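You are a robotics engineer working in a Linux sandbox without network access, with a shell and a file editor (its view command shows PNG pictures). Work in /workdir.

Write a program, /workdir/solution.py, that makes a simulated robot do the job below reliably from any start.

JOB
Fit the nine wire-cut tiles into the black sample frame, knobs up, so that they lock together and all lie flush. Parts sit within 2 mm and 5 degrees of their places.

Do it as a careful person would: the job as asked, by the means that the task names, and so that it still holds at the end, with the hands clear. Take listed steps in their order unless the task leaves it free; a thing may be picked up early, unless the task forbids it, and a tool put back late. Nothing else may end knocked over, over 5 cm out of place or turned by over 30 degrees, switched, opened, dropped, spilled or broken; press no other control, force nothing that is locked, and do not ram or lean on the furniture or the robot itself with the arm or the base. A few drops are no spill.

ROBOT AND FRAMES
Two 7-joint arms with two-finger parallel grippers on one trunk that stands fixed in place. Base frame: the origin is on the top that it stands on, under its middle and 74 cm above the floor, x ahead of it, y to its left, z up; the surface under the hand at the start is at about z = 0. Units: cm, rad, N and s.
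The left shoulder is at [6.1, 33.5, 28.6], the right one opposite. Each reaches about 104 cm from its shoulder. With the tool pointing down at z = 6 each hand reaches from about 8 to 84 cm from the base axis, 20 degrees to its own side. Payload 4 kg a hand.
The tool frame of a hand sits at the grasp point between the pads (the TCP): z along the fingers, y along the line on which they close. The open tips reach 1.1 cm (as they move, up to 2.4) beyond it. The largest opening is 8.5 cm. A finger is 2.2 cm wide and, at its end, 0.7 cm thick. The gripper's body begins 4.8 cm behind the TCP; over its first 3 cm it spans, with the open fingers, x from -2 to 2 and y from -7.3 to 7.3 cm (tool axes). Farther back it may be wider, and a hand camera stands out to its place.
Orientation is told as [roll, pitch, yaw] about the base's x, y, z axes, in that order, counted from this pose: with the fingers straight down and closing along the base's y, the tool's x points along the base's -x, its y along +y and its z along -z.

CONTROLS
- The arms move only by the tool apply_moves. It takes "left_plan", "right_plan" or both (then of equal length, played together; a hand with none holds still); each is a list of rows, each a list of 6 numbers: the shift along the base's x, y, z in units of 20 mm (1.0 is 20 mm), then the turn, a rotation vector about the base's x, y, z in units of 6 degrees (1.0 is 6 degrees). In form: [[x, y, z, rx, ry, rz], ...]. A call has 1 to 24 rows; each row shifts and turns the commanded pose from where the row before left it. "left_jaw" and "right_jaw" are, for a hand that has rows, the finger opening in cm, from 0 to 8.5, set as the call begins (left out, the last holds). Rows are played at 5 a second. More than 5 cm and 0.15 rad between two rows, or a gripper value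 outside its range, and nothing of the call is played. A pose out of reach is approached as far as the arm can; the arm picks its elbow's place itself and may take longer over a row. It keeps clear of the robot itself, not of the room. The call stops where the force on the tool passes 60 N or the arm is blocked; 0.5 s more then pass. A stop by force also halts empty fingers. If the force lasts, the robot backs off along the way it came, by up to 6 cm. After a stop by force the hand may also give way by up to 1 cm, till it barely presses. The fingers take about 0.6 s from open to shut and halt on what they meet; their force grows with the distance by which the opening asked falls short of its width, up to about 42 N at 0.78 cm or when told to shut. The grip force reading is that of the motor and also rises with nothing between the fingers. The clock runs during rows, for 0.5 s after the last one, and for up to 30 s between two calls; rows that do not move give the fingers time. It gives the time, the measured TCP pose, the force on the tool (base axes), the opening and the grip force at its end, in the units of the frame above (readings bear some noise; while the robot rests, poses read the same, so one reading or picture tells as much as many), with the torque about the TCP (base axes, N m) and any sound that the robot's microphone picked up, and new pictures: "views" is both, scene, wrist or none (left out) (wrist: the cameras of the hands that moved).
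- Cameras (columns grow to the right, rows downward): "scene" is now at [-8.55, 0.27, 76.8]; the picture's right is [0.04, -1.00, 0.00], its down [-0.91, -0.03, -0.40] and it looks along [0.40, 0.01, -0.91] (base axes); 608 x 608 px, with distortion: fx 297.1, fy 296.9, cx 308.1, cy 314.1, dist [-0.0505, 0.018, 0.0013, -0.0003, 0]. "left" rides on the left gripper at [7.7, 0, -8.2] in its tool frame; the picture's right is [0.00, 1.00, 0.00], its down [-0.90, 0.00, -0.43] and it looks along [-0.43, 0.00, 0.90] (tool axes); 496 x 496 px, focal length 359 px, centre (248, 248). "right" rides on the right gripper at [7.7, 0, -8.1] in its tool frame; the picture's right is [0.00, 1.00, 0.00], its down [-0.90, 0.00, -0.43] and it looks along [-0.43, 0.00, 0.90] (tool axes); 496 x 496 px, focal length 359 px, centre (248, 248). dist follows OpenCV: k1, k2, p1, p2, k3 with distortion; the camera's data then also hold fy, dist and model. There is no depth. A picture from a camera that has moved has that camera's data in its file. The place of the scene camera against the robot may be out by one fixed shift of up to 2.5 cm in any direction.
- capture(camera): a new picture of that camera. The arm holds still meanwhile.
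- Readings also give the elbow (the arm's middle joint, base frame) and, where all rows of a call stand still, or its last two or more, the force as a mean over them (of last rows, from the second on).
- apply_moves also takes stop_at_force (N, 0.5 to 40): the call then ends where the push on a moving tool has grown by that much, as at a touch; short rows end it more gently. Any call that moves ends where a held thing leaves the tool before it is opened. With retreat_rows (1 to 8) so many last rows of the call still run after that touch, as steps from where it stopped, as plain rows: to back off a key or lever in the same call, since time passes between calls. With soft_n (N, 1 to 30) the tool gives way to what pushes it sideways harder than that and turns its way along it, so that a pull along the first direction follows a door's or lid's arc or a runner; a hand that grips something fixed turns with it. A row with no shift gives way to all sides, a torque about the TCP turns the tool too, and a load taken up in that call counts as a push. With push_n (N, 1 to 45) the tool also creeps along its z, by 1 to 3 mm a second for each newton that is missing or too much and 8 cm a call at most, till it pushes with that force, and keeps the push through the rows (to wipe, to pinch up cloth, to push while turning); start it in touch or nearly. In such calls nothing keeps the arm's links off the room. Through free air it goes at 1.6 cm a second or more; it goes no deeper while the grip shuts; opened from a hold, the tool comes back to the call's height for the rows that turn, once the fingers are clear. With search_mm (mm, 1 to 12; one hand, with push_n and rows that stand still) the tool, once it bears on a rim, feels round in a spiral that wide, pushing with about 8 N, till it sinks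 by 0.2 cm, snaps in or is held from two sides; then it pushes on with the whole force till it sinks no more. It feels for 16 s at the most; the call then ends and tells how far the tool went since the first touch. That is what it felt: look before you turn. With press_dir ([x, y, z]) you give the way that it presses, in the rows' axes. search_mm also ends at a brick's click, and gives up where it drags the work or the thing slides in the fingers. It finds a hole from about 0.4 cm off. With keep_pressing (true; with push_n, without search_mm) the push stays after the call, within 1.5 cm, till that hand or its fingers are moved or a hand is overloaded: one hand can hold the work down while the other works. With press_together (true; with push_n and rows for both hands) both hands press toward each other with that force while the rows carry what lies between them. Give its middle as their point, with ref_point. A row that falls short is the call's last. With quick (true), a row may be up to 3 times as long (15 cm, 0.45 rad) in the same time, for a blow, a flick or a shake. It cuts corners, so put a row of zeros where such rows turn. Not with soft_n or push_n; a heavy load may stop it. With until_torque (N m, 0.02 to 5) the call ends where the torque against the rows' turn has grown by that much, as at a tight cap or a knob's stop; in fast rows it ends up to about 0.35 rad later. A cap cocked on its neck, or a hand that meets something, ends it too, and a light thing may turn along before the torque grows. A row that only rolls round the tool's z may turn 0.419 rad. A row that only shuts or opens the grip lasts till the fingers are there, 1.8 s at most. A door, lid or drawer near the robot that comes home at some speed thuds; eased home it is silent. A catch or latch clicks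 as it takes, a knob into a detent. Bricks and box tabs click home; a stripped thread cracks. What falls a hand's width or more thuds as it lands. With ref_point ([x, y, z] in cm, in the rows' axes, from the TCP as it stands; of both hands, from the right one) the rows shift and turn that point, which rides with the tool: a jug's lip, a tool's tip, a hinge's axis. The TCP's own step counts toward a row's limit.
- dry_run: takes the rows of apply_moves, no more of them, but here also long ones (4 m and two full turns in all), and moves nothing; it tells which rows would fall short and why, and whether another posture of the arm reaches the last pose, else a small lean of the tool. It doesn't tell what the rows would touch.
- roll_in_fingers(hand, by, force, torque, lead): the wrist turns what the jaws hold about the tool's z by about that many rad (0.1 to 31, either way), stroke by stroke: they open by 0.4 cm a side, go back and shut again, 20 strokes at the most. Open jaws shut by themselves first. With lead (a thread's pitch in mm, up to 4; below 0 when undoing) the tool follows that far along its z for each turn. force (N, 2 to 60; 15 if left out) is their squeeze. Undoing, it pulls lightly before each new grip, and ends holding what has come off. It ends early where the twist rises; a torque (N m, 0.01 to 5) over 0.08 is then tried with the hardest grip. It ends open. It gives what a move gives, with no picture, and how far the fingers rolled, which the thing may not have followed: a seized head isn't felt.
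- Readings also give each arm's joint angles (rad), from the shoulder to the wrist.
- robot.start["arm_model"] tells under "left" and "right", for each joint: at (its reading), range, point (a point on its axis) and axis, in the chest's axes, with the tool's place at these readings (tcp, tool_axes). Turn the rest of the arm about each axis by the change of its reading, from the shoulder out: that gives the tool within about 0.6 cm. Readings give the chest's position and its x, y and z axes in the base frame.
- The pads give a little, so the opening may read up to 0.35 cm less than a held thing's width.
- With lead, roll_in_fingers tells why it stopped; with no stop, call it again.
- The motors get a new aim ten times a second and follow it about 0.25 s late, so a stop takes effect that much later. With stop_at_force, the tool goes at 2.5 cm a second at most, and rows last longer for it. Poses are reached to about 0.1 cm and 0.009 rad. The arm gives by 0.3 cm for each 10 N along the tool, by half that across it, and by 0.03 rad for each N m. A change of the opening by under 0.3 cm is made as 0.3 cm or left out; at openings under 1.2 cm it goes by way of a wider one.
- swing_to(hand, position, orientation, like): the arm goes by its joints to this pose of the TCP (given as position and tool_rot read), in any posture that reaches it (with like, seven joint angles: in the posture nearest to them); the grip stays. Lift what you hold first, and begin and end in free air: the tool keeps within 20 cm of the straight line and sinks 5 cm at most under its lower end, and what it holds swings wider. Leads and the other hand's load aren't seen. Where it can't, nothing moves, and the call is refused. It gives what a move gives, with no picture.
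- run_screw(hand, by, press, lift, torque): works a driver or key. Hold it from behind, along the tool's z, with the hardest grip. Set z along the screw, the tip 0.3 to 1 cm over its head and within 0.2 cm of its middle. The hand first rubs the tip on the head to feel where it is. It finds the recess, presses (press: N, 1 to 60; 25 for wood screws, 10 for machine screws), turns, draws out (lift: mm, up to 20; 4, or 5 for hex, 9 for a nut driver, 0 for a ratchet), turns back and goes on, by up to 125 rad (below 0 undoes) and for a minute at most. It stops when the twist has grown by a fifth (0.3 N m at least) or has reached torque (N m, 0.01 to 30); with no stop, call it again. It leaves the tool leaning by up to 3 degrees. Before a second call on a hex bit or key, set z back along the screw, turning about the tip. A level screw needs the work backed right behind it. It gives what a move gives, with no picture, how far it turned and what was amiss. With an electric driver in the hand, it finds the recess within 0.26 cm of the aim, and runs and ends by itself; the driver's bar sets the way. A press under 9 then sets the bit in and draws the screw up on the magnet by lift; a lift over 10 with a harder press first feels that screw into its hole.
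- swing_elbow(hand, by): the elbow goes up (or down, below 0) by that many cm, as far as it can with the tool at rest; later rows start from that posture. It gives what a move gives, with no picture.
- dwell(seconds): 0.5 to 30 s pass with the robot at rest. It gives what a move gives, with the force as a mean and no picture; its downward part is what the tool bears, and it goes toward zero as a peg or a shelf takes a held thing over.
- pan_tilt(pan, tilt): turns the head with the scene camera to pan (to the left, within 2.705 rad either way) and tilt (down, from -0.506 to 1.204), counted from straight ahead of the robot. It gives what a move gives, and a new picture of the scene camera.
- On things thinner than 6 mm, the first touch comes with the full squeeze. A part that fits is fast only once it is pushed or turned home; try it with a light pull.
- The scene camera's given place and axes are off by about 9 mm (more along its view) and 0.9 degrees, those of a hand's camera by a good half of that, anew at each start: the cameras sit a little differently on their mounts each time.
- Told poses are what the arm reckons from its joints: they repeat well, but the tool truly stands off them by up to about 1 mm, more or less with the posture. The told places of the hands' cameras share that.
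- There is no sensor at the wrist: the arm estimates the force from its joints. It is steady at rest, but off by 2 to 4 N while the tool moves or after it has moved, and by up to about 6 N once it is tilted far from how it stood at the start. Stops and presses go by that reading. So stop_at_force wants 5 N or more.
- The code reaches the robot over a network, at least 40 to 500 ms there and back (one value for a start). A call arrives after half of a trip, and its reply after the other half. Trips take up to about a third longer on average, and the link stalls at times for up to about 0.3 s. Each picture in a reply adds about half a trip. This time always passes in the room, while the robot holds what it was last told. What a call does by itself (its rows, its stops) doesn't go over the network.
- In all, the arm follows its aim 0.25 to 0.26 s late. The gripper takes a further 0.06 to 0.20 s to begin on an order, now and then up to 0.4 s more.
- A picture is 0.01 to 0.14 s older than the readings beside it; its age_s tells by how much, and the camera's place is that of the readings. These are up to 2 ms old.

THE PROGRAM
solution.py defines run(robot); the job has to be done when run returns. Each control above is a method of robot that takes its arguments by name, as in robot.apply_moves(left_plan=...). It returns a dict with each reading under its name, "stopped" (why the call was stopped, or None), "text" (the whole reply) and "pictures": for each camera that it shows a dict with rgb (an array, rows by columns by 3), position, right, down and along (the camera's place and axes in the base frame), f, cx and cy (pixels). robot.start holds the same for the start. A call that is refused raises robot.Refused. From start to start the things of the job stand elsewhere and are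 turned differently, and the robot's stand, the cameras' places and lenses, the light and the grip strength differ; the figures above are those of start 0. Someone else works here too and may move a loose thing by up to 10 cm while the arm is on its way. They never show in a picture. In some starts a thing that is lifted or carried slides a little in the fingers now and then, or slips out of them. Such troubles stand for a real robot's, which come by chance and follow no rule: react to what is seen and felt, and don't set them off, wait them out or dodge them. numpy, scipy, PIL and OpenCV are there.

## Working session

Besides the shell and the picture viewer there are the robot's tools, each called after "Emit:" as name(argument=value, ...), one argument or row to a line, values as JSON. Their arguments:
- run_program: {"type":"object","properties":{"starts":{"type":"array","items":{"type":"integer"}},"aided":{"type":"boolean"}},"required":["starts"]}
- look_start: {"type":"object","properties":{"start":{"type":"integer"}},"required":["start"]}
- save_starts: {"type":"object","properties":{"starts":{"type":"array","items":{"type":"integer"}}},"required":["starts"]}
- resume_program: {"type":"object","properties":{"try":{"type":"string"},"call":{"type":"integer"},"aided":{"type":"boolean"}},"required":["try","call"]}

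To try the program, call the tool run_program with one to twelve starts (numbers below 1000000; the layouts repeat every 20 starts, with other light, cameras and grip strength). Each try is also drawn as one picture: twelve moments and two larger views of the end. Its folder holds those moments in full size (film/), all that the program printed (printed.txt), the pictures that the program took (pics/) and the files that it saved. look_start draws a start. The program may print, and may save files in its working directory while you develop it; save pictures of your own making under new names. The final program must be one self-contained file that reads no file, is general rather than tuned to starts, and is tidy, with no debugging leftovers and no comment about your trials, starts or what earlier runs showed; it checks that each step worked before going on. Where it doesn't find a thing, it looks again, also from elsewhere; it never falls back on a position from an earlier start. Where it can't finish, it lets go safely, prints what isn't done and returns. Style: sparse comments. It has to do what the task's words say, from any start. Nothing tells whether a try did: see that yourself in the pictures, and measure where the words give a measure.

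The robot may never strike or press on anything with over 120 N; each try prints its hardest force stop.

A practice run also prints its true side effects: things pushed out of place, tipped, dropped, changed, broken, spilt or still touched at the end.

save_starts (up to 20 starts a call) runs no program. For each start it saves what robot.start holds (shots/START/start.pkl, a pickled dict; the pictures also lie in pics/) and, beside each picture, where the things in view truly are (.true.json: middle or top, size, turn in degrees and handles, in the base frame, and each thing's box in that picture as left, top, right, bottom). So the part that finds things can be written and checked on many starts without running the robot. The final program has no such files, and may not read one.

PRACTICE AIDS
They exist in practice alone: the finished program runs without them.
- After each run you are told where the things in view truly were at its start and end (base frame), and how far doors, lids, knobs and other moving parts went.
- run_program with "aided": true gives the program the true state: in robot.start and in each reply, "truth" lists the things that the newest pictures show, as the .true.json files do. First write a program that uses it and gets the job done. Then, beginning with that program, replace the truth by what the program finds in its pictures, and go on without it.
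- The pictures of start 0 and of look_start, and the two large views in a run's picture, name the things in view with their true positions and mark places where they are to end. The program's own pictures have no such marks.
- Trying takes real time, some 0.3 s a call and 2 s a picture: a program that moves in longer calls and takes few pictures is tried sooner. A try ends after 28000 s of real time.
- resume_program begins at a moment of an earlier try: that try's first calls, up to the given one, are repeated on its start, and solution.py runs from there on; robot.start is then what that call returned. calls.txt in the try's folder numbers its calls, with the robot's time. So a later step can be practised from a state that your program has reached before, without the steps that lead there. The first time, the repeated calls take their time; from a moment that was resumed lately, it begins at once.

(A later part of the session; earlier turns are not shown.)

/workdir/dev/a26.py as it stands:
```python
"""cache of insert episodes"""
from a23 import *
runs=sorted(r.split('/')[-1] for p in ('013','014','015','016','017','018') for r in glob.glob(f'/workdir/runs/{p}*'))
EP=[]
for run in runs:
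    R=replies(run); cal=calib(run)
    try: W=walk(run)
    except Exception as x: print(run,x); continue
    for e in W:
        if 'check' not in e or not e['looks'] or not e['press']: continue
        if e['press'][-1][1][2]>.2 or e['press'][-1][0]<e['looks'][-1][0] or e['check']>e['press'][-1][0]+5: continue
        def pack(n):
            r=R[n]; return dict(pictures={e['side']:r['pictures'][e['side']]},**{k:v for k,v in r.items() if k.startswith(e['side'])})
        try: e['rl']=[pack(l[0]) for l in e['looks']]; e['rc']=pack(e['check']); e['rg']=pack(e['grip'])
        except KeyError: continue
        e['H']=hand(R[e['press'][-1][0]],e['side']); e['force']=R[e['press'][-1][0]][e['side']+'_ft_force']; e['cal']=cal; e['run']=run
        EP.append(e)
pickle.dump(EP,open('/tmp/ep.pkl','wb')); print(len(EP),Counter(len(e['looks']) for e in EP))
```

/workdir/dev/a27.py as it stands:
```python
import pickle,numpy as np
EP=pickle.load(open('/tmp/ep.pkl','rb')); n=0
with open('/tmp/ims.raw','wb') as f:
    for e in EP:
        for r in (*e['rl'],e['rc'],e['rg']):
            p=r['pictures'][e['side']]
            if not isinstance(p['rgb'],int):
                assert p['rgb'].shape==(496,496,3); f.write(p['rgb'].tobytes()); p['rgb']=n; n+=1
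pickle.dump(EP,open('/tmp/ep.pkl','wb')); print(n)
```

Emit:
run_program(
  starts=[114,115,116,117,118,119,120,121,122,123,124,125],
)

```text
start 114: the program ran to its end; ended at 457 s after 256 calls; force stops 0; side effects: none; picture: runs/020_start114/film.png
truly, at the start (base frame, cm): steel tile middle [7.6, -10.5, 1.4], turned 32.0 degrees; brass tile middle [17.3, 28.7, 1.4], turned -77.0 degrees; steel tile middle [26.2, -37.7, 1.4], turned -39.0 degrees; brass tile middle [16.4, 1.4, 1.4], turned -179.0 degrees; copper tile middle [49.8, -2.1, 1.4], turned 180.0 degrees; brass tile middle [33.1, 12.6, 1.4], turned 168.0 degrees; steel tile middle [43.0, -23.2, 1.4], turned -40.0 degrees; brass tile middle [48.3, 12.7, 1.4], turned -11.0 degrees; steel tile middle [28.5, 20.4, 1.4], turned 18.0 degrees; wire carton middle [63.0, 45.0, 2.3], turned -96.0 degrees
truly, at the end (base frame, cm): steel tile middle [29.7, 2.1, 2.2], turned -90.0 degrees; brass tile middle [34.1, 2.4, 2.2], turned -90.0 degrees; steel tile middle [38.6, 2.7, 2.2], turned -90.0 degrees; brass tile middle [30.5, -2.0, 2.2], turned -90.0 degrees; copper tile middle [34.6, -2.0, 2.2], turned -90.0 degrees; brass tile middle [38.6, -1.7, 2.2], turned -90.0 degrees; steel tile middle [30.5, -6.0, 2.2], turned -90.0 degrees; brass tile middle [34.9, -6.8, 2.2], turned -90.0 degrees; steel tile middle [39.3, -6.0, 2.2], turned -90.0 degrees
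All nine tiles lie flush in the frame.

start 115: the program ran to its end; ended at 445 s after 247 calls; force stops 0; side effects: none; picture: runs/020_start115/film.png
truly, at the start (base frame, cm): steel tile middle [27.9, -17.5, 1.4], turned -124.0 degrees; brass tile middle [15.1, 15.6, 1.4], turned 136.0 degrees; steel tile middle [12.2, -7.4, 1.4], turned -111.0 degrees; brass tile middle [45.2, 35.3, 1.4], turned -171.0 degrees; copper tile middle [62.5, -0.1, 1.4], turned -80.0 degrees; brass tile middle [35.8, 30.2, 1.4], turned 9.0 degrees; steel tile middle [23.9, -8.8, 1.4], turned 63.0 degrees; brass tile middle [53.9, 30.6, 1.4], turned -159.0 degrees; steel tile middle [53.9, 9.6, 1.4], turned 159.0 degrees; leaflet middle [90.1, -30.0, 13.3], turned 90.0 degrees
truly, at the end (base frame, cm): steel tile middle [29.7, 12.0, 2.2], turned -91.0 degrees; brass tile middle [34.1, 12.4, 2.2], turned -90.0 degrees; steel tile middle [38.6, 12.7, 2.2], turned -90.0 degrees; brass tile middle [30.4, 7.9, 2.2], turned -90.0 degrees; copper tile middle [34.5, 8.0, 2.2], turned -90.0 degrees; brass tile middle [38.6, 8.3, 2.2], turned -90.0 degrees; steel tile middle [30.5, 3.9, 2.2], turned -90.0 degrees; brass tile middle [34.9, 3.2, 2.2], turned -90.0 degrees; steel tile middle [39.3, 4.0, 2.2], turned -90.0 degrees
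All nine tiles lie flush in the frame.

start 116: the program ran to its end; ended at 518 s after 287 calls; force stops 0; side effects: none; picture: runs/020_start116/film.png
truly, at the start (base frame, cm): steel tile middle [30.4, -24.1, 1.4], turned -149.0 degrees; brass tile middle [47.1, 23.2, 1.4], turned 33.0 degrees; steel tile middle [41.6, -14.8, 1.4], turned -80.0 degrees; brass tile middle [50.0, 11.6, 1.4], turned 29.0 degrees; copper tile middle [50.1, 0.5, 1.4], turned 103.0 degrees; brass tile middle [34.8, 20.1, 1.4], turned 28.0 degrees; steel tile middle [39.1, -25.9, 1.4], turned 26.0 degrees; brass tile middle [35.4, 29.1, 1.4], turned -106.0 degrees; steel tile middle [15.5, 4.7, 1.4], turned -48.0 degrees; leaflet middle [90.1, -35.0, 13.3], turned 90.0 degrees
truly, at the end (base frame, cm): steel tile middle [29.7, 7.1, 2.2], turned -90.0 degrees; brass tile middle [34.1, 7.4, 2.2], turned -90.0 degrees; steel tile middle [38.6, 7.7, 2.2], turned -91.0 degrees; brass tile middle [30.5, 3.0, 2.2], turned -90.0 degrees; copper tile middle [34.5, 3.1, 2.2], turned -89.0 degrees; brass tile middle [38.5, 3.3, 2.2], turned -90.0 degrees; steel tile middle [30.5, -1.0, 2.2], turned -90.0 degrees; brass tile middle [34.9, -1.8, 2.2], turned -90.0 degrees; steel tile middle [39.3, -1.0, 2.2], turned -90.0 degrees
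All nine tiles lie flush in the frame.

start 117: the program ran to its end; ended at 555 s after 284 calls; force stops 0; side effects: none; picture: runs/020_start117/film.png
truly, at the start (base frame, cm): steel tile middle [14.0, -6.5, 1.4], turned 148.0 degrees; brass tile middle [21.4, 14.7, 1.4], turned -83.0 degrees; steel tile middle [11.9, -15.9, 1.4], turned -133.0 degrees; brass tile middle [-2.2, 11.6, 1.4], turned -17.0 degrees; copper tile middle [26.3, -24.3, 1.4], turned 12.0 degrees; brass tile middle [20.4, -16.5, 1.4], turned -23.0 degrees; steel tile middle [47.4, -23.7, 1.4], turned -63.0 degrees; brass tile middle [28.2, 34.1, 1.4], turned 65.0 degrees; steel tile middle [39.7, 16.5, 1.4], turned -174.0 degrees
truly, at the end (base frame, cm): steel tile middle [24.7, 2.0, 2.2], turned -90.0 degrees; brass tile middle [29.1, 2.4, 2.2], turned -90.0 degrees; steel tile middle [33.6, 2.7, 2.2], turned -90.0 degrees; brass tile middle [25.5, -2.0, 2.2], turned -90.0 degrees; copper tile middle [29.5, -1.9, 2.2], turned -90.0 degrees; brass tile middle [33.5, -1.7, 2.2], turned -90.0 degrees; steel tile middle [25.5, -6.0, 2.2], turned -90.0 degrees; brass tile middle [29.8, -6.8, 2.2], turned -90.0 degrees; steel tile middle [34.3, -6.0, 2.2], turned -90.0 degrees
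All nine tiles lie flush in the frame.

start 118: the program ran to its end; ended at 467 s after 253 calls; force stops 0; side effects: none; picture: runs/020_start118/film.png
truly, at the start (base frame, cm): steel tile middle [19.6, -11.4, 1.4], turned -129.0 degrees; brass tile middle [24.8, 33.5, 1.4], turned -2.0 degrees; steel tile middle [22.3, -29.5, 1.4], turned 57.0 degrees; brass tile middle [11.8, -9.1, 1.4], turned 179.0 degrees; copper tile middle [27.9, -18.6, 1.4], turned 172.0 degrees; brass tile middle [40.7, 20.9, 1.4], turned -97.0 degrees; steel tile middle [42.2, -28.8, 1.4], turned -172.0 degrees; brass tile middle [16.9, 19.3, 1.4], turned 112.0 degrees; steel tile middle [37.8, 12.5, 1.4], turned 2.0 degrees; leaflet middle [80.1, -35.0, 13.3], turned 90.0 degrees
truly, at the end (base frame, cm): steel tile middle [19.7, 7.0, 2.2], turned -90.0 degrees; brass tile middle [24.2, 7.4, 2.2], turned -90.0 degrees; steel tile middle [28.6, 7.7, 2.2], turned -90.0 degrees; brass tile middle [20.5, 3.0, 2.2], turned -90.0 degrees; copper tile middle [24.5, 3.1, 2.2], turned -90.0 degrees; brass tile middle [28.5, 3.3, 2.2], turned -90.0 degrees; steel tile middle [20.5, -1.0, 2.2], turned -90.0 degrees; brass tile middle [24.9, -1.7, 2.2], turned -90.0 degrees; steel tile middle [29.3, -1.0, 2.2], turned -90.0 degrees; wire carton middle [53.0, 50.0, 2.3], turned -96.0 degrees
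All nine tiles lie flush in the frame.

start 119: the program ran to its end; ended at 567 s after 320 calls; force stops 0; side effects: none; picture: runs/020_start119/film.png
truly, at the start (base frame, cm): steel tile middle [36.6, -23.1, 1.4], turned 65.0 degrees; brass tile middle [26.5, 20.6, 1.4], turned -29.0 degrees; steel tile middle [6.0, -19.6, 1.4], turned -178.0 degrees; brass tile middle [44.9, 14.4, 1.4], turned -146.0 degrees; copper tile middle [24.9, -14.6, 1.4], turned 53.0 degrees; brass tile middle [25.4, 38.4, 1.4], turned 102.0 degrees; steel tile middle [42.4, -10.9, 1.4], turned -92.0 degrees; brass tile middle [10.8, 6.5, 1.4], turned 68.0 degrees; steel tile middle [34.5, 22.5, 1.4], turned -12.0 degrees
truly, at the end (base frame, cm): steel tile middle [24.7, 7.0, 2.2], turned -90.0 degrees; brass tile middle [29.1, 7.4, 2.2], turned -90.0 degrees; steel tile middle [33.5, 7.8, 2.2], turned -90.0 degrees; brass tile middle [25.5, 3.0, 2.2], turned -90.0 degrees; copper tile middle [29.5, 3.0, 2.2], turned -90.0 degrees; brass tile middle [33.5, 3.3, 2.2], turned -90.0 degrees; steel tile middle [25.6, -1.0, 2.2], turned -90.0 degrees; brass tile middle [29.9, -1.8, 2.2], turned -90.0 degrees; steel tile middle [34.3, -1.0, 2.2], turned -90.0 degrees
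All nine tiles lie flush in the frame.

start 120: the program ran to its end; ended at 398 s after 219 calls; force stops 0; side effects: none; picture: runs/020_start120/film.png
truly, at the start (base frame, cm): steel tile middle [51.8, -10.7, 1.4], turned -156.0 degrees; brass tile middle [37.4, 32.7, 1.4], turned 33.0 degrees; steel tile middle [28.7, -19.3, 1.4], turned -179.0 degrees; brass tile middle [46.4, 26.6, 1.4], turned -19.0 degrees; copper tile middle [19.1, -9.2, 1.4], turned -87.0 degrees; brass tile middle [57.0, 15.2, 1.4], turned -95.0 degrees; steel tile middle [49.6, -20.3, 1.4], turned -128.0 degrees; brass tile middle [57.2, -1.6, 1.4], turned -155.0 degrees; steel tile middle [26.1, 24.6, 1.4], turned -125.0 degrees; leaflet middle [90.1, -40.0, 13.3], turned 90.0 degrees; wire carton middle [63.0, 45.0, 2.3], turned -96.0 degrees
truly, at the end (base frame, cm): steel tile middle [29.7, 2.0, 2.2], turned -90.0 degrees; brass tile middle [34.1, 2.4, 2.2], turned -90.0 degrees; steel tile middle [38.6, 2.7, 2.2], turned -90.0 degrees; brass tile middle [30.5, -2.0, 2.2], turned -90.0 degrees; copper tile middle [34.5, -2.0, 2.2], turned -90.0 degrees; brass tile middle [38.5, -1.7, 2.2], turned -90.0 degrees; steel tile middle [30.6, -6.1, 2.2], turned -90.0 degrees; brass tile middle [34.9, -6.8, 2.2], turned -90.0 degrees; steel tile middle [39.2, -6.0, 2.2], turned -90.0 degrees
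All nine tiles lie flush in the frame.

start 121: the program ran to its end; ended at 535 s after 272 calls; force stops 0; side effects: none; picture: runs/020_start121/film.png
truly, at the start (base frame, cm): steel tile middle [49.6, 19.1, 1.4], turned -171.0 degrees; brass tile middle [20.9, 9.6, 1.4], turned 111.0 degrees; steel tile middle [18.7, -15.2, 1.4], turned -53.0 degrees; brass tile middle [14.2, 25.3, 1.4], turned -38.0 degrees; copper tile middle [19.8, -2.8, 1.4], turned -9.0 degrees; brass tile middle [54.5, 27.9, 1.4], turned 55.0 degrees; steel tile middle [41.2, -11.4, 1.4], turned -149.0 degrees; brass tile middle [41.5, 35.9, 1.4], turned -24.0 degrees; steel tile middle [52.5, 5.5, 1.4], turned -125.0 degrees
truly, at the end (base frame, cm): steel tile middle [29.7, 17.1, 2.2], turned -90.0 degrees; brass tile middle [34.2, 17.4, 2.2], turned -90.0 degrees; steel tile middle [38.6, 17.7, 2.2], turned -90.0 degrees; brass tile middle [30.4, 13.0, 2.2], turned -90.0 degrees; copper tile middle [34.5, 13.1, 2.2], turned -90.0 degrees; brass tile middle [38.6, 13.3, 2.2], turned -90.0 degrees; steel tile middle [30.5, 9.0, 2.2], turned -90.0 degrees; brass tile middle [34.9, 8.2, 2.2], turned -90.0 degrees; steel tile middle [39.3, 9.0, 2.2], turned -90.0 degrees
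All nine tiles lie flush in the frame.

start 122: the program ran to its end; ended at 516 s after 241 calls; force stops 0; side effects: none; picture: runs/020_start122/film.png
truly, at the start (base frame, cm): steel tile middle [43.3, -7.4, 1.4], turned -161.0 degrees; brass tile middle [10.6, -10.8, 1.4], turned 119.0 degrees; steel tile middle [58.4, -15.0, 1.4], turned 155.0 degrees; brass tile middle [32.5, 25.0, 1.4], turned 77.0 degrees; copper tile middle [62.5, 6.2, 1.4], turned -135.0 degrees; brass tile middle [17.0, 2.4, 1.4], turned -53.0 degrees; steel tile middle [43.2, 20.0, 1.4], turned -10.0 degrees; brass tile middle [19.5, 13.3, 1.4], turned 32.0 degrees; steel tile middle [30.0, -11.3, 1.4], turned 64.0 degrees
truly, at the end (base frame, cm): steel tile middle [28.0, -0.3, 2.2], turned 0.0 degrees; brass tile middle [27.6, 4.2, 2.2], turned 1.0 degrees; steel tile middle [27.3, 8.6, 2.2], turned 0.0 degrees; brass tile middle [32.1, 0.5, 2.2], turned 0.0 degrees; copper tile middle [32.0, 4.5, 2.2], turned 0.0 degrees; brass tile middle [31.7, 8.5, 2.2], turned 0.0 degrees; steel tile middle [36.1, 0.5, 2.2], turned 0.0 degrees; brass tile middle [36.8, 4.9, 2.2], turned 0.0 degrees; steel tile middle [36.0, 9.3, 2.2], turned 0.0 degrees
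All nine tiles lie flush in the frame.

start 123: the program ran to its end; ended at 3961 s after 2666 calls; force stops 2, the hardest at 60 N; side effects: none; picture: runs/020_start123/film.png
truly, at the start (base frame, cm): steel tile middle [51.0, -5.4, 1.4], turned -45.0 degrees; brass tile middle [20.7, 31.8, 1.4], turned 5.0 degrees; steel tile middle [14.8, -17.6, 1.4], turned -49.0 degrees; brass tile middle [28.2, 22.3, 1.4], turned -11.0 degrees; copper tile middle [27.1, -21.8, 1.4], turned 2.0 degrees; brass tile middle [49.5, 12.6, 1.4], turned -24.0 degrees; steel tile middle [25.7, -11.9, 1.4], turned 52.0 degrees; brass tile middle [32.7, 32.5, 1.4], turned 34.0 degrees; steel tile middle [19.2, 8.2, 1.4], turned 165.0 degrees
truly, at the end (base frame, cm): steel tile middle [29.7, 7.1, 2.2], turned -90.0 degrees; brass tile middle [34.1, 7.4, 2.2], turned -90.0 degrees; steel tile middle [38.6, 7.8, 2.2], turned -90.0 degrees; brass tile middle [30.4, 3.1, 2.2], turned -90.0 degrees; copper tile middle [35.1, 2.4, 2.9], turned -46.0 degrees; brass tile middle [38.6, 3.4, 2.2], turned -90.0 degrees; steel tile middle [30.5, -0.9, 2.2], turned -90.0 degrees; brass tile middle [18.5, 8.3, 1.4], turned 180.0 degrees; steel tile middle [39.3, -1.0, 2.2], turned -90.0 degrees
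Not done (too many attempts failed); cells without their tile: [(0, 0), (1, 0)]

start 124: the program ran to its end; ended at 431 s after 242 calls; force stops 0; side effects: none; picture: runs/020_start124/film.png
truly, at the start (base frame, cm): steel tile middle [51.9, 6.5, 1.4], turned 128.0 degrees; brass tile middle [38.4, 19.4, 1.4], turned -137.0 degrees; steel tile middle [22.9, -14.7, 1.4], turned 29.0 degrees; brass tile middle [20.3, 24.0, 1.4], turned 46.0 degrees; copper tile middle [13.5, -22.9, 1.4], turned 116.0 degrees; brass tile middle [13.8, 2.7, 1.4], turned -57.0 degrees; steel tile middle [33.5, -19.3, 1.4], turned -166.0 degrees; brass tile middle [35.5, 32.9, 1.4], turned 114.0 degrees; steel tile middle [33.5, -10.6, 1.4], turned -36.0 degrees
truly, at the end (base frame, cm): steel tile middle [29.7, 7.0, 2.2], turned -90.0 degrees; brass tile middle [34.1, 7.4, 2.2], turned -90.0 degrees; steel tile middle [38.6, 7.7, 2.2], turned -90.0 degrees; brass tile middle [30.4, 3.0, 2.2], turned -90.0 degrees; copper tile middle [34.5, 3.0, 2.2], turned -90.0 degrees; brass tile middle [38.6, 3.3, 2.2], turned -90.0 degrees; steel tile middle [30.5, -1.1, 2.2], turned -90.0 degrees; brass tile middle [34.9, -1.8, 2.2], turned -90.0 degrees; steel tile middle [39.3, -1.0, 2.2], turned -90.0 degrees
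All nine tiles lie flush in the frame.

start 125: the program ran to its end; ended at 516 s after 298 calls; force stops 0; side effects: none; picture: runs/020_start125/film.png
truly, at the start (base frame, cm): steel tile middle [52.7, -10.3, 1.4], turned 124.0 degrees; brass tile middle [21.1, 9.3, 1.4], turned 120.0 degrees; steel tile middle [17.8, -10.3, 1.4], turned 157.0 degrees; brass tile middle [47.4, 25.3, 1.4], turned -63.0 degrees; copper tile middle [45.2, -25.2, 1.4], turned 106.0 degrees; brass tile middle [52.0, 4.2, 1.4], turned 76.0 degrees; steel tile middle [30.0, -35.9, 1.4], turned 20.0 degrees; brass tile middle [30.9, 12.6, 1.4], turned 23.0 degrees; steel tile middle [43.3, 11.7, 1.4], turned -28.0 degrees
truly, at the end (base frame, cm): steel tile middle [29.7, -3.0, 2.2], turned -90.0 degrees; brass tile middle [34.1, -2.6, 2.2], turned -90.0 degrees; steel tile middle [38.6, -2.2, 2.2], turned -90.0 degrees; brass tile middle [30.5, -7.0, 2.2], turned -90.0 degrees; copper tile middle [34.5, -7.0, 2.2], turned -90.0 degrees; brass tile middle [38.5, -6.7, 2.2], turned -89.0 degrees; steel tile middle [30.5, -11.1, 2.2], turned -90.0 degrees; brass tile middle [34.9, -11.8, 2.2], turned -90.0 degrees; steel tile middle [39.3, -11.0, 2.2], turned -90.0 degrees
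All nine tiles lie flush in the frame.
```

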